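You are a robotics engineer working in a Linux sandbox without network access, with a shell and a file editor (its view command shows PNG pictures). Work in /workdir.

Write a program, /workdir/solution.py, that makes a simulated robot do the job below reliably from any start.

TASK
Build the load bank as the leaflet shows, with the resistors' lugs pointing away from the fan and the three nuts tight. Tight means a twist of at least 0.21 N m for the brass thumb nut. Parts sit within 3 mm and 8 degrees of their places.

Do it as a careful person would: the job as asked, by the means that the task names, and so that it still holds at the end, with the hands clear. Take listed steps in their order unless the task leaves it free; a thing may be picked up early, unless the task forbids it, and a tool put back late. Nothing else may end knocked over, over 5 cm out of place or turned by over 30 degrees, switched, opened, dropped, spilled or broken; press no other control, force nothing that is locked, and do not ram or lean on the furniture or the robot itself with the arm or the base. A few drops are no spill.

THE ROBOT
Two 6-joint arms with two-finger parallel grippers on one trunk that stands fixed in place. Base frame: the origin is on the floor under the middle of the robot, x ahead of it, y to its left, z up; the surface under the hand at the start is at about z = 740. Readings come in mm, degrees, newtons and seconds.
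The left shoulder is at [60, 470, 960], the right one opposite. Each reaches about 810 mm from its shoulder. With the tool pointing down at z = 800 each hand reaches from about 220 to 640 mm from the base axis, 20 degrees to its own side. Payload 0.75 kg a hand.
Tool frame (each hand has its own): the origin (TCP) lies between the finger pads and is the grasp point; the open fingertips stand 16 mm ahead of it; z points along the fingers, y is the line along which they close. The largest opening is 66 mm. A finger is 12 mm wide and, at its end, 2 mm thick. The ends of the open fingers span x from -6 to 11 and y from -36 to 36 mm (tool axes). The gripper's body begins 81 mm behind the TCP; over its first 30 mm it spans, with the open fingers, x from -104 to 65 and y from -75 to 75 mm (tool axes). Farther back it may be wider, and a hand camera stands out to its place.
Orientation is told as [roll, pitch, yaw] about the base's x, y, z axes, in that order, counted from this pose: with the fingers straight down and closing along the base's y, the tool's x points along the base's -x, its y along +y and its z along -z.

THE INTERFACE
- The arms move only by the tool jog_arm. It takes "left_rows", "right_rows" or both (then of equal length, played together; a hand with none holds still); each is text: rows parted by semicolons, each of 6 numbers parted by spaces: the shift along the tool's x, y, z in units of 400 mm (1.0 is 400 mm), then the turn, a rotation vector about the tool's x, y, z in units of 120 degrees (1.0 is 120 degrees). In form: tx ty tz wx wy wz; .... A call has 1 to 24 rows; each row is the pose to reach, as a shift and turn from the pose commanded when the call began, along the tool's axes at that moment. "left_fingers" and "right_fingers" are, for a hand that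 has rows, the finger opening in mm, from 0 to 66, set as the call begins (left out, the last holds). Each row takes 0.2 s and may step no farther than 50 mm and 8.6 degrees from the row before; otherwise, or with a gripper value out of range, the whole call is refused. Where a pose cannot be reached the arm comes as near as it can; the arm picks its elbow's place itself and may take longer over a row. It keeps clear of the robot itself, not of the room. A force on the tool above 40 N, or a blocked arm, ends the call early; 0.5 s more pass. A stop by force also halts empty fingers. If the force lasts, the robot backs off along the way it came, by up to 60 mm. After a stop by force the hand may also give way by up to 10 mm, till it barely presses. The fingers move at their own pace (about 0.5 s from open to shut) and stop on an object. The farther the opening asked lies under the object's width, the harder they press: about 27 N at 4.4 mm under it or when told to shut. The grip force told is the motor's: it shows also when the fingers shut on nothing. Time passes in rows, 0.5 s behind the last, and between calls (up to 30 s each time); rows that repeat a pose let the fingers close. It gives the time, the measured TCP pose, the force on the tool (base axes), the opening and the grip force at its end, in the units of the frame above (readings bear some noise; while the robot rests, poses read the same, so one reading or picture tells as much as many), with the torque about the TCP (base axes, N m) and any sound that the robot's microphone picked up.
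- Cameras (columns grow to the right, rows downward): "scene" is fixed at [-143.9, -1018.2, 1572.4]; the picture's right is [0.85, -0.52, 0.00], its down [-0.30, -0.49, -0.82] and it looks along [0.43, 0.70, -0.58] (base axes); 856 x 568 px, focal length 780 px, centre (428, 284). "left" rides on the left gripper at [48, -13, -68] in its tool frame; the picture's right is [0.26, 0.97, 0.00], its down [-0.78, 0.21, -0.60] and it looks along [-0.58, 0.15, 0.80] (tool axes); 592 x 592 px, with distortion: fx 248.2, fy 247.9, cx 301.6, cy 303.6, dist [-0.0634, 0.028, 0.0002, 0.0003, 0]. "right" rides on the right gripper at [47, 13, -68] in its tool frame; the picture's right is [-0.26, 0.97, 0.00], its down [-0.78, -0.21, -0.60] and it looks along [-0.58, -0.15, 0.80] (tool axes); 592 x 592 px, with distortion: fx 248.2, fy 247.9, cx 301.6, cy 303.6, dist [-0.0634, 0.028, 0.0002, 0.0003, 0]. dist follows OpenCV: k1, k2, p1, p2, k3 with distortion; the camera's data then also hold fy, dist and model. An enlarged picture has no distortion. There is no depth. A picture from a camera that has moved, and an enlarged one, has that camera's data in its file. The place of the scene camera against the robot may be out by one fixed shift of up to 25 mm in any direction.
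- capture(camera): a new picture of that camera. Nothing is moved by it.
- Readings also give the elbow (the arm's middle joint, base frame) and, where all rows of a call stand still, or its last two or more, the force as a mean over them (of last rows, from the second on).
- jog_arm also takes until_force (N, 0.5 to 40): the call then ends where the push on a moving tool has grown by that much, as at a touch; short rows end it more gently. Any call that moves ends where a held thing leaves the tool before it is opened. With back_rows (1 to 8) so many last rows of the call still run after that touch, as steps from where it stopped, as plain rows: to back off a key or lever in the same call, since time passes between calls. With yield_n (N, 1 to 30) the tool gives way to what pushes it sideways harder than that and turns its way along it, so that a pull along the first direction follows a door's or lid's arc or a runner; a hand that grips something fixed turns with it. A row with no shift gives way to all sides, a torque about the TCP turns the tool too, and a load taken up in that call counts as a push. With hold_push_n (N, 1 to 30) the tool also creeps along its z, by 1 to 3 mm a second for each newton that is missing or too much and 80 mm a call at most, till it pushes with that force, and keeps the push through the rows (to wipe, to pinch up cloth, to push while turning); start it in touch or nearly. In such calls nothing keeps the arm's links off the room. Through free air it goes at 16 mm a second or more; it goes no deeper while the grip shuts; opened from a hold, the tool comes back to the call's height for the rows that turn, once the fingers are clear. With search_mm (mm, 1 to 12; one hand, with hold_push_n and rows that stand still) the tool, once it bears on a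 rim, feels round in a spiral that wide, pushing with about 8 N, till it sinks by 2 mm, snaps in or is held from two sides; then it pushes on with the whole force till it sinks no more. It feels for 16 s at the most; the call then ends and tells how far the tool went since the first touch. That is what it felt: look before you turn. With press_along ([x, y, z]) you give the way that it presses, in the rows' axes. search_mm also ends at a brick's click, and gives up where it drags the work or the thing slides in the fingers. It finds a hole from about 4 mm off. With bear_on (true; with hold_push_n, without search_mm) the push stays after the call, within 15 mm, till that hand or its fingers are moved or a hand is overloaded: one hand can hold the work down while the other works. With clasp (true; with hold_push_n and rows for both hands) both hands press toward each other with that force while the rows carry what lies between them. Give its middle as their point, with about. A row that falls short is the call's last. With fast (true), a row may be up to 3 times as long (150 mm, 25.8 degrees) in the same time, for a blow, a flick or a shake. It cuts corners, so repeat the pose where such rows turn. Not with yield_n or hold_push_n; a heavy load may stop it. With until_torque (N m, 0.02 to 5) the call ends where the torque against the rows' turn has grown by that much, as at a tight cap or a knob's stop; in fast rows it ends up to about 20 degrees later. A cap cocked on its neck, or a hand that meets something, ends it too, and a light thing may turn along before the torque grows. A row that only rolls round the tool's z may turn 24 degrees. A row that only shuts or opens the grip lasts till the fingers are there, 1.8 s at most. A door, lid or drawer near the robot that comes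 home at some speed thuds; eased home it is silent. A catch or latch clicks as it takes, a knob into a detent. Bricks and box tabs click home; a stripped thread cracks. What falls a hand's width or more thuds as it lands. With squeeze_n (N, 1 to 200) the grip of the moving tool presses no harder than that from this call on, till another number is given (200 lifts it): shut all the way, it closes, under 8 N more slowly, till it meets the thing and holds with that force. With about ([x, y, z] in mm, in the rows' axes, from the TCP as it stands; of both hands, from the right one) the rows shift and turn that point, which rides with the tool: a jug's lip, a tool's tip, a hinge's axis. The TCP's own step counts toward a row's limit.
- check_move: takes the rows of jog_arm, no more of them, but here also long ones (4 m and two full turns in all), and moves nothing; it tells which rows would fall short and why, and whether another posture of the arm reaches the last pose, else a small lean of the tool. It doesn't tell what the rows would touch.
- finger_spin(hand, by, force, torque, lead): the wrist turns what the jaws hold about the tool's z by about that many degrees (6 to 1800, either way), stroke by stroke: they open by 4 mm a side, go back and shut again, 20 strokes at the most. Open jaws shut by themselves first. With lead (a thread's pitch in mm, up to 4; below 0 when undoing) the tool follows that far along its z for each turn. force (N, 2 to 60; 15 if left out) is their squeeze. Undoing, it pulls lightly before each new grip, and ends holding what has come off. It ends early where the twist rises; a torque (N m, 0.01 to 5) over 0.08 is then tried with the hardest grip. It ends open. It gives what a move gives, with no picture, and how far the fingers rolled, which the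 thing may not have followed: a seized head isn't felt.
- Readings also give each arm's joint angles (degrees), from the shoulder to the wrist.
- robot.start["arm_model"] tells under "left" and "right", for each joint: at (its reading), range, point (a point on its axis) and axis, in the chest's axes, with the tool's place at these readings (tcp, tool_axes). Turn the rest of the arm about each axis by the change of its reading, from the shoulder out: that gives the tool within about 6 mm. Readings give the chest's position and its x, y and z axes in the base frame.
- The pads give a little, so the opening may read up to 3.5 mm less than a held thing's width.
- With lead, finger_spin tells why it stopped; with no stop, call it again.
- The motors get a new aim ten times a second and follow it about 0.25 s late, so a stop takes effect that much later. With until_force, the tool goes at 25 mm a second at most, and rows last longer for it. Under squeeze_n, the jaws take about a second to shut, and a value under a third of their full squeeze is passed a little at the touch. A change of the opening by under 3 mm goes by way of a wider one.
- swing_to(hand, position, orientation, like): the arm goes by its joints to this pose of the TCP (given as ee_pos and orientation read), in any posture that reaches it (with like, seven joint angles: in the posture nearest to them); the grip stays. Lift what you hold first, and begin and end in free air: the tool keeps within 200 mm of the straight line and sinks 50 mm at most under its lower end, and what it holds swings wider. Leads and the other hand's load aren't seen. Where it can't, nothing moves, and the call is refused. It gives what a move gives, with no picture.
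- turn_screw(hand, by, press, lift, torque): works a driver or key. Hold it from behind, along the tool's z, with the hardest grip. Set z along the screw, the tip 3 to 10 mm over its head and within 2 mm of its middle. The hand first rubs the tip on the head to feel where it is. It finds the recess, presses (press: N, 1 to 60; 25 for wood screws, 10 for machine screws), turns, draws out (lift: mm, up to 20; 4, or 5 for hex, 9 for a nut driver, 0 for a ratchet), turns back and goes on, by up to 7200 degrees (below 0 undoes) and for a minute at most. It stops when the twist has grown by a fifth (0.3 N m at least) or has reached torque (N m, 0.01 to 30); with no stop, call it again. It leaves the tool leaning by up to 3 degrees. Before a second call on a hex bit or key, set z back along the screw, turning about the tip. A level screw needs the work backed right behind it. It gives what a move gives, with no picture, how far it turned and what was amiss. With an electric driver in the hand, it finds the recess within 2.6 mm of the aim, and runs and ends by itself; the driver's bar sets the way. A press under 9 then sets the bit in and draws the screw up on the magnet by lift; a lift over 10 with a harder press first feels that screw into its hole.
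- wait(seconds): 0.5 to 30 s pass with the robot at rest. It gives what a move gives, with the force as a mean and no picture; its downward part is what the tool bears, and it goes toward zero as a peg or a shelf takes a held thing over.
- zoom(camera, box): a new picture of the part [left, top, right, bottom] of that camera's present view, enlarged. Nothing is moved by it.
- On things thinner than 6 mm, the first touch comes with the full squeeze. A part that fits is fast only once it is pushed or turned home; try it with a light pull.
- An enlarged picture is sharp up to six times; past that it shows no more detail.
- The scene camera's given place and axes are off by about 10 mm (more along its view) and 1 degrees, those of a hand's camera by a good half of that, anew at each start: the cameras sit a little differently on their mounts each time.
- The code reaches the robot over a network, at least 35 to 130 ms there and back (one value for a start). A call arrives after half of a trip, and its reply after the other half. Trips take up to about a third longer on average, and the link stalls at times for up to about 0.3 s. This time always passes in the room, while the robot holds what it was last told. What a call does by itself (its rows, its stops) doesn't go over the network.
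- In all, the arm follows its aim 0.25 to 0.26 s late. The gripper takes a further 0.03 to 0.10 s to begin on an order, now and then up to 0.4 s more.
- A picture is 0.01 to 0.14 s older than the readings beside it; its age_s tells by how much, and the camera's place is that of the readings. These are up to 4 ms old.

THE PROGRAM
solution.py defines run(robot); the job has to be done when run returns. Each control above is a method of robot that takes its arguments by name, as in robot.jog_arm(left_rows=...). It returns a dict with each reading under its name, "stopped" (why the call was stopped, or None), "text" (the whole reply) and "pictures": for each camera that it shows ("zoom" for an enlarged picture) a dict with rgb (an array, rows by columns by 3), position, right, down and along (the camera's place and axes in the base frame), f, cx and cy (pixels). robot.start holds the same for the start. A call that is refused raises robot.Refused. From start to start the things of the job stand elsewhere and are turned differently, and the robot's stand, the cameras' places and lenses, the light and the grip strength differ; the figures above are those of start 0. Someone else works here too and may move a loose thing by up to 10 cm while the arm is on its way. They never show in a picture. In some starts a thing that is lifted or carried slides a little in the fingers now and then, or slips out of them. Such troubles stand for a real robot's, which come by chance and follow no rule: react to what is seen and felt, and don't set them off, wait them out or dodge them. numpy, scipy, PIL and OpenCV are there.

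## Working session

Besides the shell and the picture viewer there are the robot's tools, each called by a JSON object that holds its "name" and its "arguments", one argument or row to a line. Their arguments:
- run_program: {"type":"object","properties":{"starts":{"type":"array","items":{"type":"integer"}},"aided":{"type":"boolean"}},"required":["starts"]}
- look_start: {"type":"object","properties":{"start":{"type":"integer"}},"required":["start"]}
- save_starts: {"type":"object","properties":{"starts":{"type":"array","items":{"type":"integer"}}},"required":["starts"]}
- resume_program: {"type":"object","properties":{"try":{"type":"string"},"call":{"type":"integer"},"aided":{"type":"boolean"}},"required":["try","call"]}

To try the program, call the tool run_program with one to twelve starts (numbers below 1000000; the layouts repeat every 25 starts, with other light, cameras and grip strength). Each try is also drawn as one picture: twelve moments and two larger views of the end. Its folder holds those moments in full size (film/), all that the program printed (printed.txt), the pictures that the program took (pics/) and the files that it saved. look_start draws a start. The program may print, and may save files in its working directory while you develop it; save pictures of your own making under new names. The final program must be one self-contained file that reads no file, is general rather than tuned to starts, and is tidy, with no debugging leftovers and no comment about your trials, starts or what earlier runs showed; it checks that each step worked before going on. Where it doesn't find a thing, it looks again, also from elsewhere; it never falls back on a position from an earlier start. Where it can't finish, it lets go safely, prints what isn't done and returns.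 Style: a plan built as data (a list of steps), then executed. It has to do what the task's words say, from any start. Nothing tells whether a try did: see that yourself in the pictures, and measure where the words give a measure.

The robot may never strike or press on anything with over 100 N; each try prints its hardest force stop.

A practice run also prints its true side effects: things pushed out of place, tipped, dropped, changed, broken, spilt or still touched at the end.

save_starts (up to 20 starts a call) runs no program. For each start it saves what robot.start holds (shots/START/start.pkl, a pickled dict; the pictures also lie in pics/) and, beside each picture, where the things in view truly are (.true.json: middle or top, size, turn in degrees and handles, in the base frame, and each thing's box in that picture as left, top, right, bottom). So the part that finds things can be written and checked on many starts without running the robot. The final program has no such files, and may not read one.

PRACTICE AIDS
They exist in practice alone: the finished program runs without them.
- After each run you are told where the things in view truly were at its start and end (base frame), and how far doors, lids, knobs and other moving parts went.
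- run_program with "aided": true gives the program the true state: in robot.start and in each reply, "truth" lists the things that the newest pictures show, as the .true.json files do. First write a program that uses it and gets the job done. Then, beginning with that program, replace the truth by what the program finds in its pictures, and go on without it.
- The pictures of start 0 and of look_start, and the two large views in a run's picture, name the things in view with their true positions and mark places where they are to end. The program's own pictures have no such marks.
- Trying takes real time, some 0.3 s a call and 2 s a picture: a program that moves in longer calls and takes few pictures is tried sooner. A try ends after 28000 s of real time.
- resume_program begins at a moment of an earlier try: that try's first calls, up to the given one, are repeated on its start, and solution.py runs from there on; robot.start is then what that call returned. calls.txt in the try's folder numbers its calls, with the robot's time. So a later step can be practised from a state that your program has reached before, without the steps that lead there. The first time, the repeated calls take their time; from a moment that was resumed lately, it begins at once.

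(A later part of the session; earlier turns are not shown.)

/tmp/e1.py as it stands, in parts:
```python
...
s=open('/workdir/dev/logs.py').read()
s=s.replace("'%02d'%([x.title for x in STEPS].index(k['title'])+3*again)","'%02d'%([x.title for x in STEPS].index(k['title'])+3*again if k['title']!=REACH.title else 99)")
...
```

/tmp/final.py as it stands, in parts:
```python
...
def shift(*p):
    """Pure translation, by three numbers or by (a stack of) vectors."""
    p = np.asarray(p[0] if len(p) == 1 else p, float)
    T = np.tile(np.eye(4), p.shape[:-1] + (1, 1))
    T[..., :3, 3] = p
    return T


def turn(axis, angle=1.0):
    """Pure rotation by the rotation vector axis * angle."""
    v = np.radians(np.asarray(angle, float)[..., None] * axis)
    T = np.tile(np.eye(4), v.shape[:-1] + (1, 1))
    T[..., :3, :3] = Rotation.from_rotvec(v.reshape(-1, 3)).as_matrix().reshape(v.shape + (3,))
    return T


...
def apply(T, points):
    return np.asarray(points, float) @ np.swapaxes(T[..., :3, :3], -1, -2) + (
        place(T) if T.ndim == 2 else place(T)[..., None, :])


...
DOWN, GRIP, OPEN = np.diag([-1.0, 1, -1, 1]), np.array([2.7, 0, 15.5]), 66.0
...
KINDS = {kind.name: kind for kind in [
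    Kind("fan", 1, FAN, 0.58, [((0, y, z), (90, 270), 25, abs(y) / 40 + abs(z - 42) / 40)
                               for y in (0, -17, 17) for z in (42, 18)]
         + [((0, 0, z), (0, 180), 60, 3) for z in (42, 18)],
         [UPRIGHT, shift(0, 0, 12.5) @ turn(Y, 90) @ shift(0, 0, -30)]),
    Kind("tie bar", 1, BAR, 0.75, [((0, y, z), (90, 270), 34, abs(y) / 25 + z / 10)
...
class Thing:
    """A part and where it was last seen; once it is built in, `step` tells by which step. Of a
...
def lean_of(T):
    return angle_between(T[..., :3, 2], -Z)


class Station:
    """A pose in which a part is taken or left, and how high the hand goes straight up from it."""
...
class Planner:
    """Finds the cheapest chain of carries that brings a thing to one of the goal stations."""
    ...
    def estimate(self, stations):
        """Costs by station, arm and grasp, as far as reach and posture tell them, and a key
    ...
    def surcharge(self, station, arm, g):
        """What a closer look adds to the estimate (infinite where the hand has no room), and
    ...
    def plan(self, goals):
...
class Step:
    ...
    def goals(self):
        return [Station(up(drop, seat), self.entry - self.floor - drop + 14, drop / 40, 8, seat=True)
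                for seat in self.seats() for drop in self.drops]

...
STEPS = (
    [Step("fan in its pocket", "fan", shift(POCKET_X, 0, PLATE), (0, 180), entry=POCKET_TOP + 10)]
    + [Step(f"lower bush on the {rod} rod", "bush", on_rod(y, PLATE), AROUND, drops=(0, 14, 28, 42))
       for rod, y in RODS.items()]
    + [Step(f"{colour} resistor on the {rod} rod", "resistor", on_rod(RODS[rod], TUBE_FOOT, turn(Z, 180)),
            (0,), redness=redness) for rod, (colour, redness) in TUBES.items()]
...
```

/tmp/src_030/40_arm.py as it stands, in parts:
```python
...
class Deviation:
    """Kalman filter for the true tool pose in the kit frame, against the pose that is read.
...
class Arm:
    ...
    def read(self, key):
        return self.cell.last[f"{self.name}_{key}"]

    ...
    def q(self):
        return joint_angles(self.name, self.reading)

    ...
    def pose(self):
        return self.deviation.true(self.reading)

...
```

```bash
cd /workdir && cat src/70_cell.py src/75_watch.py
```

```text
# ======================================================================================
# Getting about.
# ======================================================================================

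LOW, HIGH = 50, 112  # levels that clear the small parts, and a standing resistor
GATES = np.array([(-98, y, 0) for y in ROD_Y] + [(x, y, 0) for x in (-70, -10, 55) for y in (-152, 152)])


def aim(arm, point, lean=0.0, yaw=0.0):
    """A tool pose at a point of the robot's frame, leaning away from the arm's shoulder."""
    away = heading(np.asarray(point) - SHOULDER[arm.name])
    return shift(point) @ turn(Z, away) @ turn(Y, -lean) @ turn(Z, yaw) @ DOWN


class Cell:
    """The robot, its two arms and what is known about the things on the bench."""

    def __init__(self, robot):
        self.robot, self.last, self.things = robot, dict(robot.start), []
        self.arms = [Arm(self, name) for name in ("right", "left")]
        self.active, self.failures, self.looks = None, [], 0
        self.slid = False  # whether the base may have moved on the board since it was last measured
        BENCH.lay(UPRIGHT)

    def call(self, control, **arguments):
        reply = getattr(self.robot, control)(**arguments)
        self.last.update(reply)
        return reply

    def note(self, kind, arm, **details):
        pass

    @property
    def loose(self):
        return [thing for thing in self.things if thing.step is None]

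    def lacking(self, kind=None):
        """Whether fewer parts (of a kind) are known than the kit has."""
        return any(sum(thing.kind is k for thing in self.things) < k.count
                   for k in ([kind] if kind else KINDS.values()))

    def rebase(self, pose):
        """Tells everything anew in the kit's frame, after the base has slid to a pose."""
        for arm in self.arms:
            arm.deviation.rebase(pose)
        for thing in self.loose:
            thing.pose = inv(pose) @ thing.pose
        BENCH.lay(inv(pose) @ BENCH.pose)

    @staticmethod
    def rest_posture(arm):
        return joint_angles(arm.name, aim(arm, (270, 440 * arm.side, 1070)))

    def wake(self):
        """Calibrates each hand's camera and finds the kit with it."""
        for arm in self.arms:
            arm.swing(self.rest_posture(arm))
        for arm in self.arms:
            s = arm.side
            for point, lean, yaw in (((330, 250 * s, 990), -10, 40 * s), ((380, 330 * s, 1000), -15, 0)):
                arm.sweep(joint_angles(arm.name, aim(arm, point, lean, yaw)))
                if arm.calibrate_camera() > 0.7:
                    break
            for point, lean, yaw in (((400, 130 * s, 1060), -8, -20 * s), ((400, 60 * s, 1040), 0, 30 * s),
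                                     ((430, 260 * s, 1080), 0, -50 * s)):
                arm.sweep(joint_angles(arm.name, aim(arm, point, lean, yaw)))
                arm.deviation = Deviation(arm.name, np.eye(4))
                picture = arm.picture()
                frame = find_kit(picture)
                if frame is not None:
                    arm.deviation = Deviation(arm.name, frame)
                    if arm.register(picture, rough=True):
                        arm.register(picture)
                        arm.board = board_colour(picture, plan_grid(BOARD_X, BOARD_Y, 0, 5))
                        break
            else:
                raise Stuck(f"the {arm.name} hand cannot find the kit")
            self.active = arm
            self.park(arm)

    def lowest(self, arm, T, holding=True):
        """Height of the lowest point of the hand and of what it holds."""
        points = hand_shape(round(arm.width), arm.camera_y).corners
        if holding and arm.held is not None:
            points = np.r_[points, apply(arm.in_hand, arm.held.shape.corners)]
        return apply(T, points)[:, 2].min()

    def raised(self, arm, T, level):
        """Joints at which the hand is over T and clears a level; drawn in if the reach needs it."""
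        bend = min(STRETCHED, arm.joints(T)[2] - 0.5)
        T = up(max(0, level - self.lowest(arm, T)), T)
        inward = unit((arm.shoulder - place(T)) * (1, 1, 0))
        qs = arm.joints(shift(np.outer(np.arange(0, 200, 2), inward)) @ T)
        return qs[np.argmax(qs[:, 2] > max(bend, JOINT_LOW[2]))]

    def route(self, arm, start, end, level):
        """Joint waypoints between two postures: up to the level, across, and down."""
        ramps = []
        for q in start, end:
            T = arm.pose_at(q)
            low = self.lowest(arm, T)
            heights = np.linspace(low, level, int((level - low) / 25) + 2)[1:] if level > low + 3 else []
            ramps.append([q] + [self.raised(arm, T, z) for z in heights])
        across = np.linspace(ramps[0][-1], ramps[1][-1], 7)[1:-1]
        across = [q if self.lowest(arm, T) > level - 5 else self.raised(arm, T, level)
                  for q, T in zip(across, arm.pose_at(across))]
        return np.array(ramps[0] + across + ramps[1][::-1])

    def low_routes(self, arm, q):
        """Routes on which a part stays near the board, so that it would not fall far: straight
        to its goal, or to a gate beside the base at which it is raised."""
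        goal = arm.pose_at(q)
        start, end = (apply(T @ arm.in_hand, arm.held.shape.middle) * (1, 1, 0) for T in (arm.pose, goal))
        height = self.lowest(arm, goal)
        gates = sorted(GATES, key=lambda gate: norm(gate - start) + 1.3 * norm(gate - end))
        for level in (LOW, HIGH)[self.lacking():]:
            if height < level + 15:
                yield self.route(arm, arm.q, q, level)
            for gate in gates[:6]:
                via = arm.joints(shift(gate - end + (level - height) * Z) @ goal)
                if strain(via) < strain(q) + 1.5:
                    yield np.r_[self.route(arm, arm.q, via, level), self.route(arm, via, q, max(level, height + 8))]

    def route_room(self, arm, path, width):
        """The least clearance on a path, leaving out what its ends have to put up with."""
        space, rooms = Space(self.things, [arm.held]), []
        for q, T in zip(path, arm.pose_at(path)):
            room = space.room(arm, T, width, q)
            if arm.held is not None:
                room = min(room, space.around(arm.held.shape, T @ arm.in_hand))
            rooms.append(room)
        gone = np.r_[0, np.cumsum(arm.lengths(path))]
        ends = np.minimum(rooms[0] + 0.1 * gone, rooms[-1] + 0.1 * (gone[-1] - gone))
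        return np.min(np.where(np.array(rooms) < ends - 1, rooms, 30))

    def travel(self, arm, q, width=None):
        """Brings an arm to the joint angles, high enough to pass over everything."""
        if self.active not in (None, arm):
            self.park(self.active)
        self.active = arm
        far = arm.lengths(np.array([arm.q, q]))[0] > 90
        low = self.low_routes(arm, q) if far and arm.held and self.lowest(arm, arm.pose) < HIGH - 20 else ()
        direct = (self.route(arm, arm.q, q, level) for level in (0, LOW + 10)[2 * far:] + (HIGH, 165, 205, 250))
        best = -np.inf, None
        for corners in itertools.chain(low, direct):
            room = self.route_room(arm, arm.spaced(corners, 16), max(width or 0, arm.width))
            best = max(best, (room, corners), key=lambda option: option[0])
            if room > 14:
                break
        self.note("travel", arm, room=best[0], level=len(best[1]))
        arm.follow(arm.spaced(best[1], 26 if arm.held else 36, ease=True), fingers=width)

    def look_at(self, point, distance=350, yaw=0, arms=None):
        """Brings a camera over a point, with the hand turned by about yaw. Gives its arm."""
        yaws, leans, extras = np.mgrid[-90:91:15, -25:46:5, 0:121:40].reshape(3, -1)
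        R = turn(Z, yaw + yaws) @ turn(Y, -leans) @ DOWN
        slant = angle_between(R[:, :3, :3] @ CLEAR_VIEW, -Z)
        options = []
        for arm in arms or self.arms:
            tools = shift(point) @ R @ shift(-place(arm.mount) - np.outer(distance + extras, CLEAR_VIEW))
            qs = arm.joints(tools)
            costs = (strain(qs) + np.square(slant / 30) + np.square(yaws / 50) + extras / 80
                     + 0.3 * (arm is not self.active))
            options += [(cost, arm, T, q) for cost, T, q in zip(costs, tools, qs) if np.isfinite(cost)]
        space = Space(self.things)
        for _, arm, T, q in sorted(options, key=lambda option: option[0]):
            if self.lowest(arm, T) > 110 and space.room(arm, T, OPEN, q) > 18:
                self.travel(arm, q, OPEN)
                return arm
        return None

    def park(self, arm):
        self.travel(arm, self.rest_posture(arm))
        self.active = None


class Stuck(Exception):
    """The job cannot go on."""


# ======================================================================================
# Keeping track of the parts.
# ======================================================================================

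# Places to look at and turns of the hand: first those that cover the board, then others.
OVERVIEW = [((-75, y, 0), 0) for y in (340, 170, 0, -170, -340)]
FURTHER = ([((50, y, 0), 0) for y in (-260, -90, 90, 260)] + [((-110, 470, 0), 0), ((-110, -470, 0), 0)]
           + [((x, y, 0), yaw) for yaw in (50, -50) for x in (-130, 30) for y in (-400, -200, 0, 200, 400)])


class Watcher(Cell):
    """Finds the parts, and notices when they are no longer where they were."""

    def sight(self, arm, thing, reach=14, coloured=False):
        """Fits a resting thing in a close picture; if asked, only where its colour is right."""
        picture = arm.close_up(thing.corners, reach)
        if picture is None:
            return Fit(thing.pose)
        arm.aimed(picture, thing)
        ray = unit(thing.middle - picture.eye)
        guesses = [shift(d * ray) @ thing.pose for d in (0, -3, 3, -7, 7)]
        slack = 2 if abs(thing.pose[2, 2]) > 0.99 else 6
        prior = information(8, 8, 4, slack, slack, 8)
        fit = find_shape(picture, TUBE if thing.shape is RESISTOR else thing.shape, guesses, reach, prior)
        if thing.shape is RESISTOR and fit.quality > 0.4:
            fit.pose = self.with_lugs(thing, picture, fit.pose)
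        elif fit.quality > 0.4 and thing.step is None:
            fit = right_way_up(picture, thing.kind, fit, 6)
        self.note("sight", arm, name=thing.kind.name, quality=fit.quality, fit=fit.pose, guess=thing.pose)
        if thing.shape is BUSH and looks_like(KINDS["nut"], picture, fit.pose, arm.board):
            return Fit(thing.pose)
        return fit if not coloured or looks_like(thing.kind, picture, fit.pose, arm.board, True) else Fit(thing.pose)

    @staticmethod
    def with_lugs(thing, picture, T):
        """A tube's pose with its lugs where the picture, or else an earlier one, has them."""
        turned, plainness = find_lugs(picture, T)
        if plainness > 0.5 or not thing.lugs:
            thing.lugs = plainness > 0.5
            return turned
        return T

    def note_tint(self, arm, thing, picture):
        red, squareness = tube_redness(picture, thing.pose)
        thing.tints.append((red - (arm.board[0] - arm.board[1]), squareness))

    def notice(self, arm, centre, radius):
        """Brings the map up to date within a radius. Gives the spots that it cannot explain."""
        self.looks += 1
        picture = arm.picture()
        arm.register(picture)
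        board = board_colour(picture, plan_grid(BOARD_X, BOARD_Y, 0, 4))
        arm.board = arm.board if board is None else board
        picture.blockers = picture.blockers[:1]
        view = PlanView(picture, arm.board)
        for thing in self.loose:
            presence = view.presence(thing)
            small = thing.kind.name in ("bush", "nut")
            if presence is not None and thing.rise <= 45 and (
                    presence < 0.55 or small and not looks_like(thing.kind, picture, thing.pose, arm.board)):
                self.look_again(arm, thing)
        for thing in self.things:
            view.cover(thing)
        puzzles = []
        while (spot := view.next_spot(centre, radius)) is not None and len(puzzles) < 10:
            close = arm.close_up(np.array([spot, spot + (picture.eye - spot) * 0.1]), 72)
            thing = close and identify(view, arm.aimed(close, Thing(None, None)), spot)
            self.note("spot", arm, spot=spot, name=thing and thing.kind.name, fit=thing and thing.pose)
            if thing is None:
                puzzles.append(spot)
                continue
            if thing.shape is RESISTOR:
                thing.pose = self.with_lugs(thing, close, thing.pose)
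            if self.enter(thing):
                view.cover(thing)
        for thing in self.loose:
            if thing.shape is RESISTOR:
                self.note_tint(arm, thing, arm.aimed(picture, thing))
                near = norm((thing.middle - centre)[:2]) < radius
                if near and not thing.lugs and picture.shows(thing.middle[None])[0]:
                    fit = self.sight(arm, thing)
                    thing.pose = fit.pose if thing.lugs else thing.pose
        return [spot for spot in puzzles if view.seen[view.index(spot)]]

    def look_again(self, arm, thing):
        """Keeps a doubtful thing in the map only if a close picture shows it."""
        fit = self.sight(arm, thing, coloured=True)
        if fit.quality > thing.kind.plain - 0.05:
            thing.pose = levelled(thing.kind, grounded(thing.shape, fit.pose, place(arm.pose @ arm.mount)))
        else:
            self.things.remove(thing)

    def enter(self, thing):
        """Puts a thing into the map, in place of loose ones that would lie inside it."""
        inside = [other for other in self.things if gap(thing.shape, thing.pose, other.shape, other.pose) < -4]
        if any(other.step or other.shape.radius > 1.5 * thing.shape.radius for other in inside):
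            return False
        self.things = [other for other in self.things if other not in inside] + [thing]
        return True

    def search(self, views, enough, distance=350):
        """Looks at one place after another, and closely at what puzzles it, until enough()."""
        puzzles = []
        for point, yaw in views:
            if enough():
                return
            arm = self.look_at(np.array(point, float), distance, yaw)
            puzzles += self.notice(arm, np.array(point), 330) if arm else []
        visited = []
        for spot in puzzles:
            taken = [thing.middle for thing in self.things] + visited
            if not enough() and len(visited) < 5 and all(norm((spot - p)[:2]) > 35 for p in taken):
                visited.append(spot)
                arm = self.look_at(spot, 280)
                if arm:
                    self.notice(arm, spot, 140)

    def survey(self):
        self.search(OVERVIEW, lambda: not self.lacking() and self.looks >= len(OVERVIEW))
        self.search(FURTHER[:6], lambda: not self.lacking())

    def seek(self, kind, near=None):
        """Looks for the missing parts of a kind: where one was last, then all over."""
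        def enough():
            return not self.lacking(kind)

        if near is not None:
            self.search([(np.r_[near[:2], 0] + off, yaw) for off, yaw in (
                ((0, 0, 0), 0), ((-70, 90, 0), 25), ((-70, -90, 0), -25))], enough, 320)
        self.search(OVERVIEW, enough)
        self.search(FURTHER[:6], enough)
        self.search(FURTHER[6:], enough, 290)

    def lose(self, thing):
        """Takes a thing that is not where it was out of the map, and looks for it anew."""
        self.things.remove(thing)
        self.seek(thing.kind, thing.middle)

    def find_base(self):
        """Measures where on the board the base has come to stand."""
        starts = [(shift(x, y, 0) @ turn(Z, yaw), ROUGH[-4:])
                  for x in (0, -12, 12, 24, 36) for yaw in (0, -6, 6) for y in (0, -10, 10)]
        for yaw in (0, 40, -40):
            arm = self.look_at(np.zeros(3), 330, yaw)
            if arm is not None:
                picture = arm.picture()
                on_board = arm.register(picture, BENCH.board)
                fit = arm.locate(picture, BASE, starts, (20, 10, 6))[0]
                self.note("base", arm, quality=fit.quality, count=fit.count, fit=fit.pose, on_board=on_board)
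                if on_board and fit.quality > 0.68 and fit.count > 60:
                    self.rebase(shift(place(fit.pose) * (1, 1, 0)) @ turn(Z, heading(fit.pose[:3, 0])))
                    break
        self.slid = False

    def study_resistors(self):
        """Looks from other sides at each resistor whose colour or lugs have not shown yet."""
        for off in (0, 190), (0, -190), (-150, 0), (70, 0), (60, 110), (60, -110):
            for thing in self.loose:
                known = thing.lugs and max(squareness for _, squareness in thing.tints) > 0.34
                if thing.shape is RESISTOR and thing in self.things and not known:
                    self.search([(np.r_[thing.middle[:2] + off, 0], 0)], lambda: False)
```

```bash
cd /workdir && cat src/80_hands.py; sed -n 1,150p src/40_arm.py
```

```text
# ======================================================================================
# Taking parts and putting them in.
# ======================================================================================

class Handler(Watcher):
    """The moves of one carry."""

    def check_hold(self, arm, also=np.zeros((0, 3))):
        """Measures how the held thing lies in the fingers, in a picture that also holds some
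        points. Gives the picture, or None if the thing cannot be made out."""
        thing, tool = arm.held, arm.pose
        pose, pinch = tool @ arm.in_hand, apply(tool, GRIP)
        picture = arm.aimed(arm.close_up(np.r_[apply(pose, thing.shape.corners), also], 9), thing)
        M = both(tool).T @ carried(pinch - place(pose))
        prior = M.T @ information(3, 0.4, 3, 1.5, 8, 3) @ M
        fit, tilts = Fit(pose), np.outer((2, 4, 6.5, 9, 12, 16) if thing.shape is RESISTOR else (4, 9, 16), (-1, 1))
        for good, reach, angles in (1, 8, [0]), (0.88, 8, tilts.ravel()), (0.55, 15, range(-48, 49, 6)):
            if fit.quality < good:
                guesses = about(pinch, turn(tool[:3, 1], np.array(angles, float))) @ pose
                other = find_shape(picture, thing.shape, guesses, reach, prior, tool[:3, [0, 2]].T, tries=5)
                fit = other if other.quality > fit.quality + 0.02 else fit
        self.note("hold", arm, name=thing.kind.name, quality=fit.quality, fit=fit.pose, guess=pose)
        if fit.quality < 0.4:
            return None
        thing.pose = self.with_lugs(thing, picture, fit.pose) if thing.shape is RESISTOR else fit.pose
        arm.in_hand = inv(tool) @ thing.pose
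        return picture

    def take(self, leg):
        """Picks the thing up. Tells whether it is in the hand."""
        arm, thing = leg.arm, leg.thing
        planned = thing.pose @ leg.grasp
        clear = max(45, thing.corners[:, 2].max() + 12 - apply(planned, GRIP)[2], thing.rise)
        self.travel(arm, self.raised(arm, planned, self.lowest(arm, planned) + clear), leg.opening)
        arm.register(arm.picture())
        fit = self.sight(arm, thing)
        if fit.quality < 0.45:
            self.failures.append(planned)
            return self.lose(thing)
        thing.pose = fit.pose
        goal = thing.pose @ leg.grasp
        change = difference(goal, planned)
        if norm(change[:2]) > 9 or norm(change[3:]) > 12:
            return False
        self.failures.append(planned)
        above = max(22, min(clear, thing.corners[:, 2].max() + 8 - apply(goal, GRIP)[2]))
        arm.line(up(above, goal))
        arm.settle(up(above, goal), (1.3, 1.3, 4, 2, 2, 2), tries=4)
        arm.line(up(1, goal), 6)
        arm.settle(goal, (1, 1, 0.8, 1.5, 1.5, 1.5), tries=5)
        self.note("at grasp", arm, goal=goal)
        in_hand = inv(arm.pose) @ thing.pose
        arm.fingers(0, rows=3)
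        self.note("shut", arm, force=arm.read("gripper_force"))
        if not leg.width - 5 < arm.width < leg.width + 3:
            arm.fingers(leg.opening)
            arm.line(up(above, goal))
            return self.lose(thing)
        self.failures.pop()
        arm.in_hand = shift(0, -apply(in_hand, apply(leg.grasp, GRIP))[1], 0) @ in_hand
        arm.held, arm.held_width, rise = thing, arm.width, thing.rise
        arm.line(up(rise, goal), 10 if rise <= 45 else 6)
        picture = self.check_hold(arm)
        if picture and thing.shape is RESISTOR:
            self.note_tint(arm, thing, picture)
        elif picture and (pose := right_way_up(picture, thing.kind, Fit(thing.pose), 8).pose) is not thing.pose:
            arm.in_hand = inv(arm.pose) @ pose
            self.note("wrong way up", arm)
            self.descend(arm, goal)
            self.release(arm, 45)
            return False
        return True

    def slide_base(self, leg):
        """Takes the base by a rod and draws it along the board."""
        arm, rod = leg.arm, leg.thing
        start, end = rod.pose @ leg.grasp @ shift(4 * Z), leg.station.pose @ leg.grasp @ shift(4 * Z)
        self.travel(arm, arm.joints(up(rod.rise, start)), leg.opening)
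        arm.register(arm.picture(), BASE)
        arm.settle(up(rod.rise, start), (2, 2, 5, 2, 2, 2), tries=4)
        arm.line(start)
        arm.settle(start, (1.5, 1.5, 3, 2, 2, 2), tries=4)
        arm.fingers(0, rows=3)
        before = arm.pose
        try:
            arm.line(end, 2.5)
            arm.line(shift(0.6 * (place(end) - place(arm.pose)) * (1, 1, 0)) @ end, 2.5)  # the soft arm trails
            arm.trim()
        finally:
            self.rebase(shift((place(arm.pose) - place(before)) * (1, 1, 0)))
        self.note("slid", arm, bench=BENCH.pose, width=arm.width)
        arm.fingers(leg.opening)
        arm.line(up(rod.rise, arm.pose))

    def descend(self, arm, tool, step=6.0):
        """Lowers the tool to a pose. Gives by how much it stays above it."""
        arm.line(tool, step)
        self.note("descend", arm, goal=tool)
        return place(arm.pose)[2] - place(tool)[2]

    def release(self, arm, rise):
        tool, width = arm.pose, arm.held_width
        arm.held.pose, arm.held = tool @ arm.in_hand, None
        arm.fingers(width + 10.5, rows=3)
        self.note("released", arm)
        arm.line(up(rise, tool))

    def set_down(self, arm, station):
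        """Leaves the held thing at a station on the board."""
        thing = arm.held
        self.travel(arm, arm.joints(up(30, station.pose @ inv(arm.in_hand))))
        arm.register(arm.picture())
        self.check_hold(arm)
        goal = station.pose @ inv(arm.in_hand)
        goal = up(max(0, 0.5 - self.lowest(arm, goal, holding=False)), goal)
        arm.line(up(8, goal))
        arm.settle(up(8, goal), (3, 3, 3, 1, 1, 3), tries=3)
        for depth in (-1.5, -5, -9):
            if self.descend(arm, up(depth, goal), 3) > 1.5:
                break
        self.release(arm, station.rise)
        thing.pose = levelled(thing.kind, up(-thing.corners[:, 2].min(), thing.pose))

    def put_away(self, leg, origin):
        """Sets down what the hand holds in an open place, or else where it came from."""
        station = Planner(self.arms, self.things, leg.thing).drop_off(leg)
        self.set_down(leg.arm, station or Station(origin))

    def can_bring(self, arm, poses, room=0.5):
        """Whether the held thing, as it now lies in the fingers, can be brought to the poses."""
        tools, space = np.array(poses) @ inv(arm.in_hand), Space(self.things, [arm.held])
        qs = arm.joints(tools)
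        return (np.all((qs > JOINT_LOW - 3) & (qs < JOINT_HIGH + 3))
                and min(space.room(arm, T, arm.width, q) for T, q in zip(tools, qs)) > room)

    def viewpoint(self, arm, step, entry):
        """A pose for the held part, nearly over its place, from which the rods show past it."""
        rods = [y for y in ROD_Y if step.kind.shape.hulls[0].distance(apply(inv(entry), (ROD_X, y, ROD_TOP))) < 2]
        marks = np.array([(ROD_X, y, ROD_TOP - z) for y in rods for z in (0, 5, 10)])
        aside = [p for r in (12, 24, 36) for z in (16, 28) for p in ring_points(r, z, 8)] if rods else []
        options, lens = [], arm.lens
        for off in [(0, 0, 16)] + aside:
            pose = shift(off) @ entry
            tool = pose @ inv(arm.in_hand)
            lens.pose = tool @ arm.mount
            lens.blockers = [(fingers(arm.width), tool, 2.5), (arm.held.shape, pose, 3.5)]
            hidden = 1 - lens.shows(marks, 30).mean() if rods else 0
            options.append((60 * hidden + norm(off), pose))
        options.sort(key=lambda option: option[0])
        return next((pose for _, pose in options[:12] if self.can_bring(arm, [pose], 6)), up(16, entry))

    def lead_in(self, arm, step, entry, rest):
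        """Brings the held part over its rod or pocket and a short way in. Tells whether it is."""
        def sunk():
            return step.entry - apply(arm.pose @ arm.in_hand, step.mouth)[2]

        guide = np.array([np.r_[place(entry)[:2], step.entry - 30]])
        depth = min(8.0, place(entry)[2] - place(rest)[2] + 1.5)
        slack = 0.45, 0.45, 2.5, 1.2, 1.2, min(1.2, 40 / step.kind.shape.radius)
        for dx, dy in (0, 0), (0, 0), (1.4, 0), (-1.4, 0), (0, 1.4), (0, -1.4):
            if not self.can_bring(arm, [up(5, entry), rest], -2):
                return False
            self.travel(arm, arm.joints(self.viewpoint(arm, step, entry) @ inv(arm.in_hand)))
            arm.register(arm.picture(), BASE)
            picture = self.check_hold(arm, guide)
            if picture is None or not self.can_bring(arm, [up(5, entry), rest]):
                return False
            arm.register(picture, BASE)
            goal = shift(dx, dy, 5) @ entry @ inv(arm.in_hand)
            if norm((place(goal) - place(arm.pose))[:2]) > 7:
                arm.line(up(10, goal), 6)
            arm.line(up(3, goal), 5)
            left = arm.settle(goal, slack, apply(arm.in_hand, step.mouth), tries=14)
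            self.note("lined up", arm, left=left, goal=goal)
            before = arm.in_hand
            self.check_hold(arm, guide)
            if left > 3.5 or norm(apply(arm.in_hand, step.mouth) - apply(before, step.mouth)) > 1.2:
                continue
            arm.plunge(depth - sunk())
            for radius in 1.2, 2.2:
                if sunk() < 0.6 * depth:
                    self.note("blocked", arm, sunk=sunk())
                    arm.stir(radius)
                    self.note("stirred", arm, sunk=sunk())
            if step.tighten:
                self.catch_thread(arm, step)
            self.check_hold(arm, guide)
            self.note("led in", arm, miss=step.miss(arm.held.pose), depth=sunk())
            if step.miss(arm.held.pose)[0] < 4 and sunk() > 0.55 * depth:
                return True
            arm.line(up(18, arm.pose), 6)
        return False

    def catch_thread(self, arm, step):
        """Turns a nut a little while it bears on its rod."""
        for angles in np.linspace(-6, -48, 8), np.linspace(6, 48, 8):
            path = arm.joints(up(-1.5, about(place(step.seat), turn(Z, angles)) @ arm.pose))
            space = Space(self.things, [arm.held])
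            if np.isfinite(strain(path)).all() and space.room(arm, arm.pose_at(path[-1]), arm.width, path[-1]) > 3:
                return arm.follow(path)

    def lower(self, arm, step, rest):
        """Takes a part that its rod or pocket leads down to where it is to be let go."""
        for _ in range(3):
            goal = rest @ inv(arm.in_hand)
            left = place(arm.pose)[2] - place(goal)[2]
            heights = [*np.linspace(left, 11, int(left / 40) + 2)[1:]] * bool(left > 20) + [-1.5]
            for height in heights:
                if self.descend(arm, up(height, goal), 6 if height > 0 else 3) > 7:
                    break
                if height == 11:
                    arm.settle(up(height, goal), (0.9, 0.9, 3, 1.2, 1.2, 1.5), apply(arm.in_hand, step.mouth), 4)
            self.check_hold(arm)
            if place(arm.held.pose)[2] < place(rest)[2] + 2.5:
                return
            goal = up(place(arm.held.pose)[2] - place(rest)[2] + 2.5, rest) @ inv(arm.in_hand)
            arm.settle(goal, (0.5, 0.5, 1.5, 1, 1, 1.2), apply(arm.in_hand, step.mouth), tries=6)

    def put_in(self, leg, step):
        """Builds the held part in and lets it go. Tells whether it came so far."""
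        arm, rest = leg.arm, leg.station.pose
        seat = up(step.seat[2, 3] - rest[2, 3], rest)
        if not self.lead_in(arm, step, up(step.entry - step.floor, seat), rest):
            self.failures.append(rest @ leg.grasp)
            return False
        if not step.tighten:
            self.lower(arm, step, rest)
        self.release(arm, leg.station.rise)
        leg.thing.pose = rest if step.tighten else seat
        return True

    def inspect(self, step, thing, arm=None):
        """Looks for a part at its seat, from where an arm is and then from elsewhere. Marks it
        as built in if it is; else notes where it is, or takes it out of the map."""
        expected, seen, likely, thing.lugs = thing.pose, None, False, False
        for yaw in (None, 0, 45, -45)[arm is None:]:
            if yaw is not None:
                arm = self.look_at(thing.middle, 215, yaw)
                if arm is None:
                    continue
            arm.register(arm.picture(), BASE)
            fit = self.sight(arm, thing, 9)
            self.note("inspect", arm, quality=fit.quality, count=fit.count, miss=step.miss(fit.pose))
            if fit.quality < thing.kind.plain - 0.1 or fit.count < 25:
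                continue
            if thing.shape is RESISTOR and not thing.lugs:
                likely |= step.is_met_by(shift(place(fit.pose) - place(expected)) @ expected)
            elif step.is_met_by(fit.pose):
                seen, likely = None, True
                break
            elif seen is None:
                seen = fit.pose
            else:
                break
        if seen is not None:
            thing.pose = seen
        elif likely:
            thing.pose, thing.step = expected, step
        else:
            self.things.remove(thing)
        return thing.step is step


# ======================================================================================
# The arms. Their joints are soft and stick, and their readings are some millimetres and
# degrees off; both are learnt as the work goes on.
# ======================================================================================

SHOULDER = {"left": np.array([60.0, 470, 960]), "right": np.array([60.0, -470, 960])}
UPPER_ARM, FOREARM, HAND = np.array([60.0, 0, 300]), 300.0, 199.7
JOINT_LOW = np.array([-170, -98, 22, -130, 9, -170])
JOINT_HIGH = np.array([170, 68, 160, 130, 122, 170])
EASY = np.array([10, 8, 12, 10, 16, 25])
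STRETCHED = 46.0  # with the elbow straighter than this the arm is unsteady, and its friction reads as a bump


def links(name, q):
    """The frames of the six joints and of the tool, in the robot's base frame."""
    q = np.moveaxis(np.asarray(q, float), -1, 0)
    steps = [shift(SHOULDER[name]) @ turn(Z, q[0]), turn(Y, q[1]),
             shift(UPPER_ARM) @ turn(Y, q[2] - 90), shift(FOREARM * X) @ turn(X, q[3]),
             turn(Y, q[4]), turn(X, q[5]), shift(HAND * X) @ turn(Y, 90)]
    return list(itertools.accumulate(steps, np.matmul))


def jacobian(name, q):
    """The tool's twist for one degree of each joint."""
    *frames, tool = links(name, q)
    axes = np.stack([F[..., :3, k] for F, k in zip(frames, (2, 1, 1, 0, 1, 0))], -1)
    levers = np.stack([place(tool) - place(F) for F in frames], -1)
    return np.concatenate([np.radians(np.cross(axes, levers, axis=-2)), axes], -2)


def joint_angles(name, T):
    """Inverse kinematics, with the elbow up. Past its reach the arm is told as straight."""
    wrist = place(T) - HAND * T[..., :3, 2] - SHOULDER[name]
    span, upper = norm(wrist, axis=-1), norm(UPPER_ARM)
    crank = np.degrees(np.arctan2(UPPER_ARM[0], UPPER_ARM[2]))
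    raised = np.clip((upper ** 2 + span ** 2 - FOREARM ** 2) / (2 * upper * span), -1, 1)
    bent = np.clip((span ** 2 - upper ** 2 - FOREARM ** 2) / (2 * upper * FOREARM), -1, 1)
    waist = heading(wrist)
    shoulder = angle_between(wrist, Z) - np.degrees(np.arccos(raised)) - crank
    elbow = np.degrees(np.arccos(bent)) + crank
    w, p = np.radians(waist), np.radians(shoulder + elbow - 90)
    across = np.stack([-np.sin(w), np.cos(w), 0 * w], -1)
    along = np.stack([np.cos(w) * np.cos(p), np.sin(w) * np.cos(p), -np.sin(p)], -1)
    x, y, z = (T[..., :3, k] for k in range(3))
    wrist = [np.arctan2(dot(across, z), dot(np.cross(across, along), z)),
             np.arccos(np.clip(dot(along, z), -1, 1)), np.arctan2(dot(along, y), -dot(along, x))]
    return np.stack([waist, shoulder, elbow, *np.degrees(wrist)], -1)


def strain(q):
    """How awkward a posture is: nought well inside the joints' ranges, infinite outside."""
    room = np.minimum(q - JOINT_LOW, JOINT_HIGH - q)
    straight = np.maximum(STRETCHED + np.array([14, -8]) - q[..., 2:3], 0) / (21, 4)
    return np.where(room.min(-1) < 0, np.inf, (np.maximum(1 - room / EASY, 0) ** 2).sum(-1)
                    + np.square(q[..., 3] / 110) + np.square(straight).sum(-1))


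def camera_pose(data):
    u, _, v = np.linalg.svd(np.c_[data["right"], data["down"], data["along"]])
    T = shift(data["position"])
    T[:3, :3] = u @ v
    return T


class Deviation:
    """Kalman filter for the true tool pose in the kit frame, against the pose that is read.
    Its state: a twist of the kit's frame, six joint offsets, four sags, a twist of the tool,
    and a rest that drifts as the arm moves."""

    PRIOR = np.r_[[30, 30, 4, 0.2, 0.2, 4], [1.5, 2, 2, 2, 2, 2.5], [0.7] * 4,
                  [0.7, 0.7, 0.7, 0.3, 0.3, 0.3], [0.8, 0.8, 0.8, 0.2, 0.2, 0.2]]

    def __init__(self, name, frame):
        self.name, self.frame, self.q = name, frame, np.zeros(6)
        self.state, self.covariance = np.zeros(len(self.PRIOR)), np.diag(self.PRIOR ** 2)

    def basis(self, q):
        """The tool's twist (robot axes) for a unit of each state."""
        J, tool = jacobian(self.name, q), links(self.name, q)[-1]
        sags = J[..., 1:5] * J[..., 2:3, 1:5] / (8, 5, 3, 3)
        return np.concatenate([carried(place(tool) - place(self.frame)), J, sags, both(tool),
                               np.broadcast_to(np.eye(6), J.shape)], -1)

    def true(self, reading):
        twist = self.basis(joint_angles(self.name, reading)) @ self.state
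        return inv(self.frame) @ nudge(reading, twist)

    def joints(self, T):
        """The joint readings at which the tool truly is at T."""
        goal = self.frame @ T
        q = joint_angles(self.name, goal)
        for _ in range(3):
            q = joint_angles(self.name, nudge(goal, -self.basis(q) @ self.state))
        return q

    def drift(self, q):
        kept = np.exp(-norm((q - self.q) * (1, 1, 1, 0.5, 0.5, 0.2)) / 40)
        scale = np.r_[np.ones(len(self.state) - 6), np.full(6, kept)]
        self.state, self.q = self.state * scale, q
        self.covariance = (self.covariance * np.outer(scale, scale)
                           + np.diag((1 - scale ** 2) * self.PRIOR ** 2))

    def rebase(self, pose):
        """Moves the kit's frame to a pose, and is as unsure of it as that move is long."""
        M = np.eye(len(self.state))
        M[:6, :6] = carried(place(self.frame @ pose) - place(self.frame))
        self.frame, self.covariance = self.frame @ pose, M @ self.covariance @ M.T
        self.covariance[:6, :6] += np.diag(np.square(difference(pose, UPRIGHT)))

    def effect(self):
        """How the kit seems to shift in the hand's camera for a unit of each state."""
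        lever = place(self.frame) - place(links(self.name, self.q)[-1])
        return -both(self.frame).T @ carried(lever) @ self.basis(self.q)

    def update(self, fit):
        H = self.effect()
        self.covariance = inv(inv(self.covariance) + H.T @ fit.info @ H)
        pull = fit.info @ difference(fit.pose, np.eye(4)) + fit.pull
        self.state = self.state + self.covariance @ H.T @ pull
        self.frame, self.state[:6] = nudge(self.frame, -self.state[:6]), 0


class Stopped(Exception):
    """A move was cut short, as by a bump."""


class Slipped(Stopped):
    """What the hand held has left it."""


class Arm:
    """One arm with its hand and camera. Poses given to it and by it are true tool poses in the
    kit frame; `command` and `reading` alone are in the robot's own terms."""

    STILL = np.array([0.02, 0.03, 0.03, 0.06, 0.06, 0.1])
    SCATTER = np.array([0.09, 0.12, 0.25, 0.12, 0.15, 0.15])

    def __init__(self, cell, name):
        self.cell, self.name = cell, name
        self.side = 1 if name == "left" else -1
        self.camera_y = -14 * self.side
        self.deviation = Deviation(name, np.eye(4))
        self.command = None
        self.mount = inv(self.reading) @ camera_pose(cell.last["pictures"][name])
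        self.lens = Picture(cell.last["pictures"][name], self.mount)
        self.way = np.zeros(6)
        self.held = self.in_hand = self.held_width = self.board = None
```

```bash
cd /workdir && grep -n "def joints" -A4 src/40_arm.py | tail -6; grep "red tie bar" -o runs/029_start75/printed.txt | head -1; cat > dev/i1.py <<'E'
import sys,types,time; sys.path.insert(0,'/workdir')
import importlib.util,glob
src=''.join(open(f).read() for f in sorted(glob.glob('/workdir/src/*.py')))
exec(src)
class FakeArm:
    def __init__(s,cell,name,frame):
        s.cell,s.name=cell,name; s.side=1 if name=='left' else -1; s.camera_y=-14*s.side; s.deviation=Deviation(name,frame)
    def joints(s,T): return s.deviation.joints(T)
def world(x,y,upto=10):
    cell=types.SimpleNamespace(active=None); arms=[FakeArm(cell,n,shift(x,y,748)) for n in ('right','left')]
    things=[]
    for st in STEPS[:upto]:
        t=Thing(st.kind,st.seat); t.step=st; things.append(t)
    return arms,things
if __name__=='__main__':
    arms,things=world(520,-140)
    bar=Thing(KINDS['tie bar'],shift(56,164,11)@turn(Z,-2)); things.append(bar)
    P=Planner(arms,things,bar)
    st=Station(bar.pose,bar.rise); c,k=P.estimate([st])
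    for a,arm in enumerate(arms):
        g=np.argsort(c[0,a])[:14]
        for i in g:
            if np.isfinite(c[0,a,i]):
                T=bar.pose@bar.kind.grasps[i]; q=arm.joints(T)
                print(arm.name,round(float(c[0,a,i]),2),apply(bar.kind.grasps[i],GRIP).round(),'lean',round(float(lean_of(T))),'elbow',q.round(),P.surcharge(st,arm,i))
    t=time.time(); leg=P.plan(STEPS[10].goals()); print(leg and (leg.cost,leg.arm.name,leg.station.seat),time.time()-t)
E
python3 dev/i1.py
```

```text
--
183:    def joints(self, T):
184-        return self.deviation.joints(T)
185-
186-    def pose_at(self, q):
187-        return self.deviation.true(links(self.name, q)[-1])
right 3.83 [  0. -58.   2.] lean 45 elbow [29. 68. 43. 49. 54. 97.] (inf, 66.0)
right 3.85 [  0. -58.   2.] lean 52 elbow [27. 68. 47. 61. 52. 85.] (inf, 66.0)
right 3.86 [  0. -58.   2.] lean 52 elbow [ 28.  68.  46.  60.  53. -94.] (inf, 66.0)
right 3.86 [  0. -58.   5.] lean 45 elbow [29. 68. 43. 49. 54. 97.] (inf, 66.0)
right 3.88 [  0. -58.   5.] lean 52 elbow [27. 68. 47. 61. 52. 85.] (inf, 66.0)
right 3.89 [  0. -58.   5.] lean 52 elbow [ 28.  68.  47.  60.  53. -93.] (inf, 66.0)
right 4.01 [  0. -58.   5.] lean 45 elbow [ 29.  68.  41.  48.  54. -82.] (inf, 66.0)
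left 2.95 [ 0. 58.  2.] lean 45 elbow [-24.  65.  48. -50.  58. -88.] (inf, 66.0)
left 2.98 [ 0. 58.  2.] lean 45 elbow [-24.  65.  47. -50.  59.  91.] (inf, 66.0)
left 3.01 [ 0. 58.  2.] lean 38 elbow [-26.  66.  43. -40.  60. -97.] (inf, 66.0)
left 3.01 [ 0. 58.  5.] lean 45 elbow [-24.  65.  48. -50.  59. -88.] (np.float64(1.5827262601387493), np.int64(42))
left 3.04 [ 0. 58.  5.] lean 45 elbow [-24.  65.  47. -50.  59.  91.] (np.float64(1.5827262601387493), np.int64(42))
left 3.07 [ 0. 58.  5.] lean 38 elbow [-26.  65.  44. -40.  61. -97.] (np.float64(1.1327159239232916), np.int64(50))
left 3.11 [ 0. 48.  2.] lean 45 elbow [-25.  67.  45. -50.  59. -89.] (inf, 66.0)
left 3.13 [ 0. 58.  2.] lean 38 elbow [-26.  66.  42. -39.  61.  82.] (inf, 66.0)
left 3.15 [ 0. 48.  5.] lean 45 elbow [-25.  66.  46. -50.  59. -90.] (inf, 66.0)
left 3.16 [ 0. 48.  2.] lean 45 elbow [-25.  67.  45. -49.  59.  90.] (inf, 66.0)
left 3.19 [ 0. 58.  5.] lean 38 elbow [-26.  66.  42. -39.  61.  82.] (np.float64(1.1327159239232916), np.int64(50))
left 3.2 [ 0. 48.  5.] lean 45 elbow [-25.  66.  45. -49.  59.  90.] (inf, 66.0)
left 3.3 [ 0. 58.  2.] lean 52 elbow [-23.  66.  50. -60.  59. 101.] (inf, 66.0)
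left 3.33 [ 0. 48.  2.] lean 38 elbow [-27.  67.  40. -39.  61. -99.] (inf, 66.0)
(np.float32(10.024868), 'left', False) 0.7165899276733398
```

```bash
cd /workdir && sed -n '/^def grounded/,$p' src/35_survey.py | head -150; grep -n "^def \|^class " src/35_survey.py; cat runs/031_start106/pics/611_left.json | tr -d ' \n' | cut -c1-700
```

```text
def grounded(shape, T, eye):
    """The pose moved along the line of sight until the shape rests on what is under it."""
    for _ in range(3):
        points = apply(T, shape.points)
        ray = apply(T, shape.middle) - eye
        T = shift(ray * (floor_height(points) - points[:, 2]).max() / ray[2]) @ T
    return T


def spun(pose, yaws):
    return list(turn(Z, np.array(yaws, float)) @ pose)


def ways_to_lie(kind, spot):
    """The turns in which a part may lie at a spot: (shape to look for, turns, slack in tilt)."""
    if kind.name == "tie bar":
        return [(BAR, spun(UPRIGHT, range(0, 180, 6)), 1.5)]
    if kind.name == "fan":
        return [(FAN, spun(kind.rests[0], range(0, 180, 10)), 1.5), (FAN, spun(kind.rests[1], range(0, 90, 10)), 2)]
    if kind.name == "resistor":
        return [(TUBE, [UPRIGHT], 1.5), (TUBE, spun(kind.rests[1], range(0, 180, 10)), 4)]
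    ways = [(kind.shape, [rest], 1.5) for rest in kind.rests[:2]]
    ways.append((kind.shape, spun(kind.rests[2], range(0, 360, 20)), 12))
    for hull in BENCH.board.hulls[0], BASE.hulls[0]:
        sides = hull.planes[np.abs(hull.planes[:, 2]) < 0.5]
        beyond = sides[:, :3] @ spot + sides[:, 3]
        if abs(beyond.max()) < 26:
            hinge = np.cross(Z, sides[np.argmax(beyond), :3])
            ways += [(kind.shape, [turn(Z, yaw) @ turn(hinge, tilt) @ rest for tilt in (16, 27, 39, 52)
                                   for yaw in (0, -25, 25)], 10) for rest in kind.rests[:2]]
    return ways


class PlanView:
    """A picture laid out on the bench: where it shows neither bare ground nor a known thing."""

    PITCH, CORNER = 2.5, np.array([-229.0, -520.0])

    def __init__(self, picture, board):
        self.picture, self.board = picture, board
        self.grid = plan_grid((self.CORNER[0], 250), (self.CORNER[1], 521), 0, self.PITCH)
        self.seen = visible(picture, self.grid) & (angle_between(picture.eye - self.grid, Z) < 56)
        depth = BENCH.local(self.grid)[..., 0]
        self.seen &= ~self.shadow(RODS_ALONE, UPRIGHT, 1) & (depth > self.CORNER[0] - 1)
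        colours = log_colours(picture, self.grid)
        plate, board = (self.shadow(hull.corners) for hull in (BASE.hulls[0], BENCH.board.hulls[0]))
        pegs = self.shadow(PEGS, BENCH.pose, 1)
        self.odd = np.ones(plate.shape, np.float32)
        for ground, tolerance in ((~board, 0.15), (board & ~plate, 0.055), (plate, 0.12)):
            near = cv2.dilate(ground.astype(np.uint8), np.ones((5, 5))) > 0
            if (ground & self.seen).sum() < 150:
                self.seen &= ~near
                continue
            off = colours - np.median(colours[ground & self.seen], 0)
            light = off.mean(-1)
            odd = np.max([step_up(np.ptp(off, axis=-1), tolerance, 2 * tolerance),
                          step_up(-light, 0.55, 0.8), step_up(light, 0.3, 0.5)], 0)
            self.odd[near] = np.minimum(self.odd, odd)[near]
            self.seen &= ~(pegs & near & (light < -0.2) & (off[..., 0] - off[..., 1] < 0.6))
        self.leaflet = depth > 178
        self.odd[self.leaflet] *= 0.7
        self.fresh = cv2.morphologyEx(self.odd * (self.seen & ~self.leaflet), cv2.MORPH_OPEN, np.ones((4, 4)))

    def shadow(self, shape, T=None, grow=0):
        """The cells that a shape in a pose hides, or the hull of some points."""
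        mask, eye = np.zeros(self.grid.shape[:2], np.uint8), self.picture.eye
        for points in [shape] if T is None else [apply(T, hull.corners) for hull in shape.hulls]:
            ground = eye[:2] + (points - eye)[:, :2] * eye[2] / np.maximum(eye[2] - points[:, 2:], 5)
            cells = ((ground - self.CORNER) / self.PITCH).round().astype(np.int32)[:, ::-1]
            cv2.fillConvexPoly(mask, cv2.convexHull(cells), 1)
        return cv2.dilate(mask, np.ones((2 * grow + 1,) * 2)) > 0

    def presence(self, thing):
        """How plainly something stands where the thing's top should be; None if out of view."""
        corners = thing.corners
        if thing.shape is RESISTOR and thing.pose[2, 2] > 0.9:
            corners = corners[corners[:, 2] > corners[:, 2].max() - 4]
        top = self.shadow(corners)
        seen = top & self.seen & ~self.leaflet
        return self.odd[seen].mean() if seen.sum() > max(60, 0.6 * top.sum()) else None

    def cover(self, thing):
        self.seen &= ~self.shadow(thing.shape, thing.pose, 2)

    def index(self, spot):
        return tuple(((spot[:2] - self.CORNER) / self.PITCH).round().astype(int))

    def next_spot(self, centre, radius):
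        """The middle of the plainest patch within a radius that is not yet accounted for."""
        patches = cv2.GaussianBlur(self.fresh * self.seen, (0, 0), 8 / self.PITCH)
        patches[norm(self.grid[..., :2] - centre[:2], axis=-1) > radius] = 0
        index = np.unravel_index(np.argmax(patches), patches.shape)
        if patches[index] < 0.33:
            return None
        self.fresh[norm(self.grid - self.grid[index], axis=-1) < 20] = 0
        return self.grid[index]

    def lay(self, shape, T, spot):
        """Slides a turned shape about over a spot. Gives the mean evidence under it where that
        is best (below nought for bare ground), and its pose there."""
        eye, evidence = self.picture.eye, np.pad((1.6 * self.odd - 0.6) * self.seen, 100)
        T, score = shift(spot - apply(T, shape.middle)) @ T, -1
        for _ in range(1 + (shape.radius > 25)):
            T = grounded(shape, T, eye)
            cells = np.argwhere(self.shadow(apply(T, shape.corners)))
            if len(cells) < 20:
                return -1, T
            cells = cells[np.linspace(0, len(cells) - 1, min(len(cells), 170)).astype(int)]
            steps = np.clip(self.index(spot) - cells, -99, 99)
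            under = cells + steps[:, None] + 100
            scores = evidence[under[..., 0], under[..., 1]].mean(1)
            score, step = scores.max(), steps[np.argmax(scores)]
            T = shift(*step * self.PITCH * (1 - apply(T, shape.middle)[2] / eye[2]), 0) @ T
        return score, grounded(shape, T, eye)

    def guesses(self, kind, spot):
        """For each way in which a kind of part fits the patch at a spot: shape, poses, slack."""
        found, eye = [], self.picture.eye
        for shape, turns, slack in ways_to_lie(kind, spot):
            laid = sorted((self.lay(shape, T, spot) for T in turns), key=lambda option: -option[0])
            poses = [T for score, T in laid[:8 if shape.radius > 25 else 18] if score > 0.4 - 0.2 * (shape is BUSH)]
            if shape is TUBE and len(turns) == 1:  # a standing tube mirrors the board; its end shows
                poses += [grounded(shape, shift(spot + (eye - spot) * z / eye[2] - z * Z), eye) for z in (90, 60, 30)]
            if poses:
                found.append((shape, poses, slack))
        return found


def fit_resting(picture, shape, guesses, slack, reach):
    """The best fit of a shape that rests on the ground near one of the guessed poses."""
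    prior = information(8, 8, 1.5 + slack / 12, slack, slack, 12)
    best = Fit(guesses[0])
    for _, T in scan(picture, shape, guesses, reach, reach / 12)[:3]:
        T = grounded(shape, T, picture.eye)
        best = max(best, fit_shape([(picture, shape)], T, T, prior, (4,) + FINE), key=lambda fit: fit.quality)
    return best


def right_way_up(picture, kind, fit, doubt=0):
    """The fit of a part; a bush or nut is turned over if that fits better by more than a doubt."""
    if kind.name not in ("bush", "nut"):
        return fit
    middle = FLANGE / 2 if kind.name == "bush" else (HUB + NUT_HEIGHT) / 2
    same, other = (fit_shape([(picture, kind.shape)], T, T, information(2, 2, 3, 4, 4, 4))
                   for T in (fit.pose, fit.pose @ about(middle * Z, turn(X, 180))))
    return other if other.merit > same.merit + doubt else fit


def looks_like(kind, picture, T, board, known=False):
    """Whether the colours inside a fitted outline, against the board's, suit the kind. A nut
7:def step_up(x, low, high):
11:def plan_grid(xs, ys, z, pitch):
16:def visible(picture, points):
20:def log_colours(picture, points):
24:def board_colour(picture, points):
32:def find_kit(picture):
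56:def floor_height(points):
66:def grounded(shape, T, eye):
75:def spun(pose, yaws):
79:def ways_to_lie(kind, spot):
99:class PlanView:
194:def fit_resting(picture, shape, guesses, slack, reach):
204:def right_way_up(picture, kind, fit, doubt=0):
214:def looks_like(kind, picture, T, board, known=False):
232:def identify(view, picture, spot):
250:def levelled(kind, T):
258:def fit_lugs(picture, T, reaches=FINE):
266:def find_lugs(picture, T):
295:def tube_redness(picture, T):
{"position":[411.9,118.0,1025.8],"right":[-0.0042,0.9995,-0.0317],"down":[0.6289,0.0273,0.7769],"along":[0.7774,-0.0167,-0.6287],"f":248.2,"cx":301.6,"cy":303.6,"fy":247.9,"dist":[-0.0634,0.028,0.0002,0.0003,0],"model":"radial","age_s":0.035}
```

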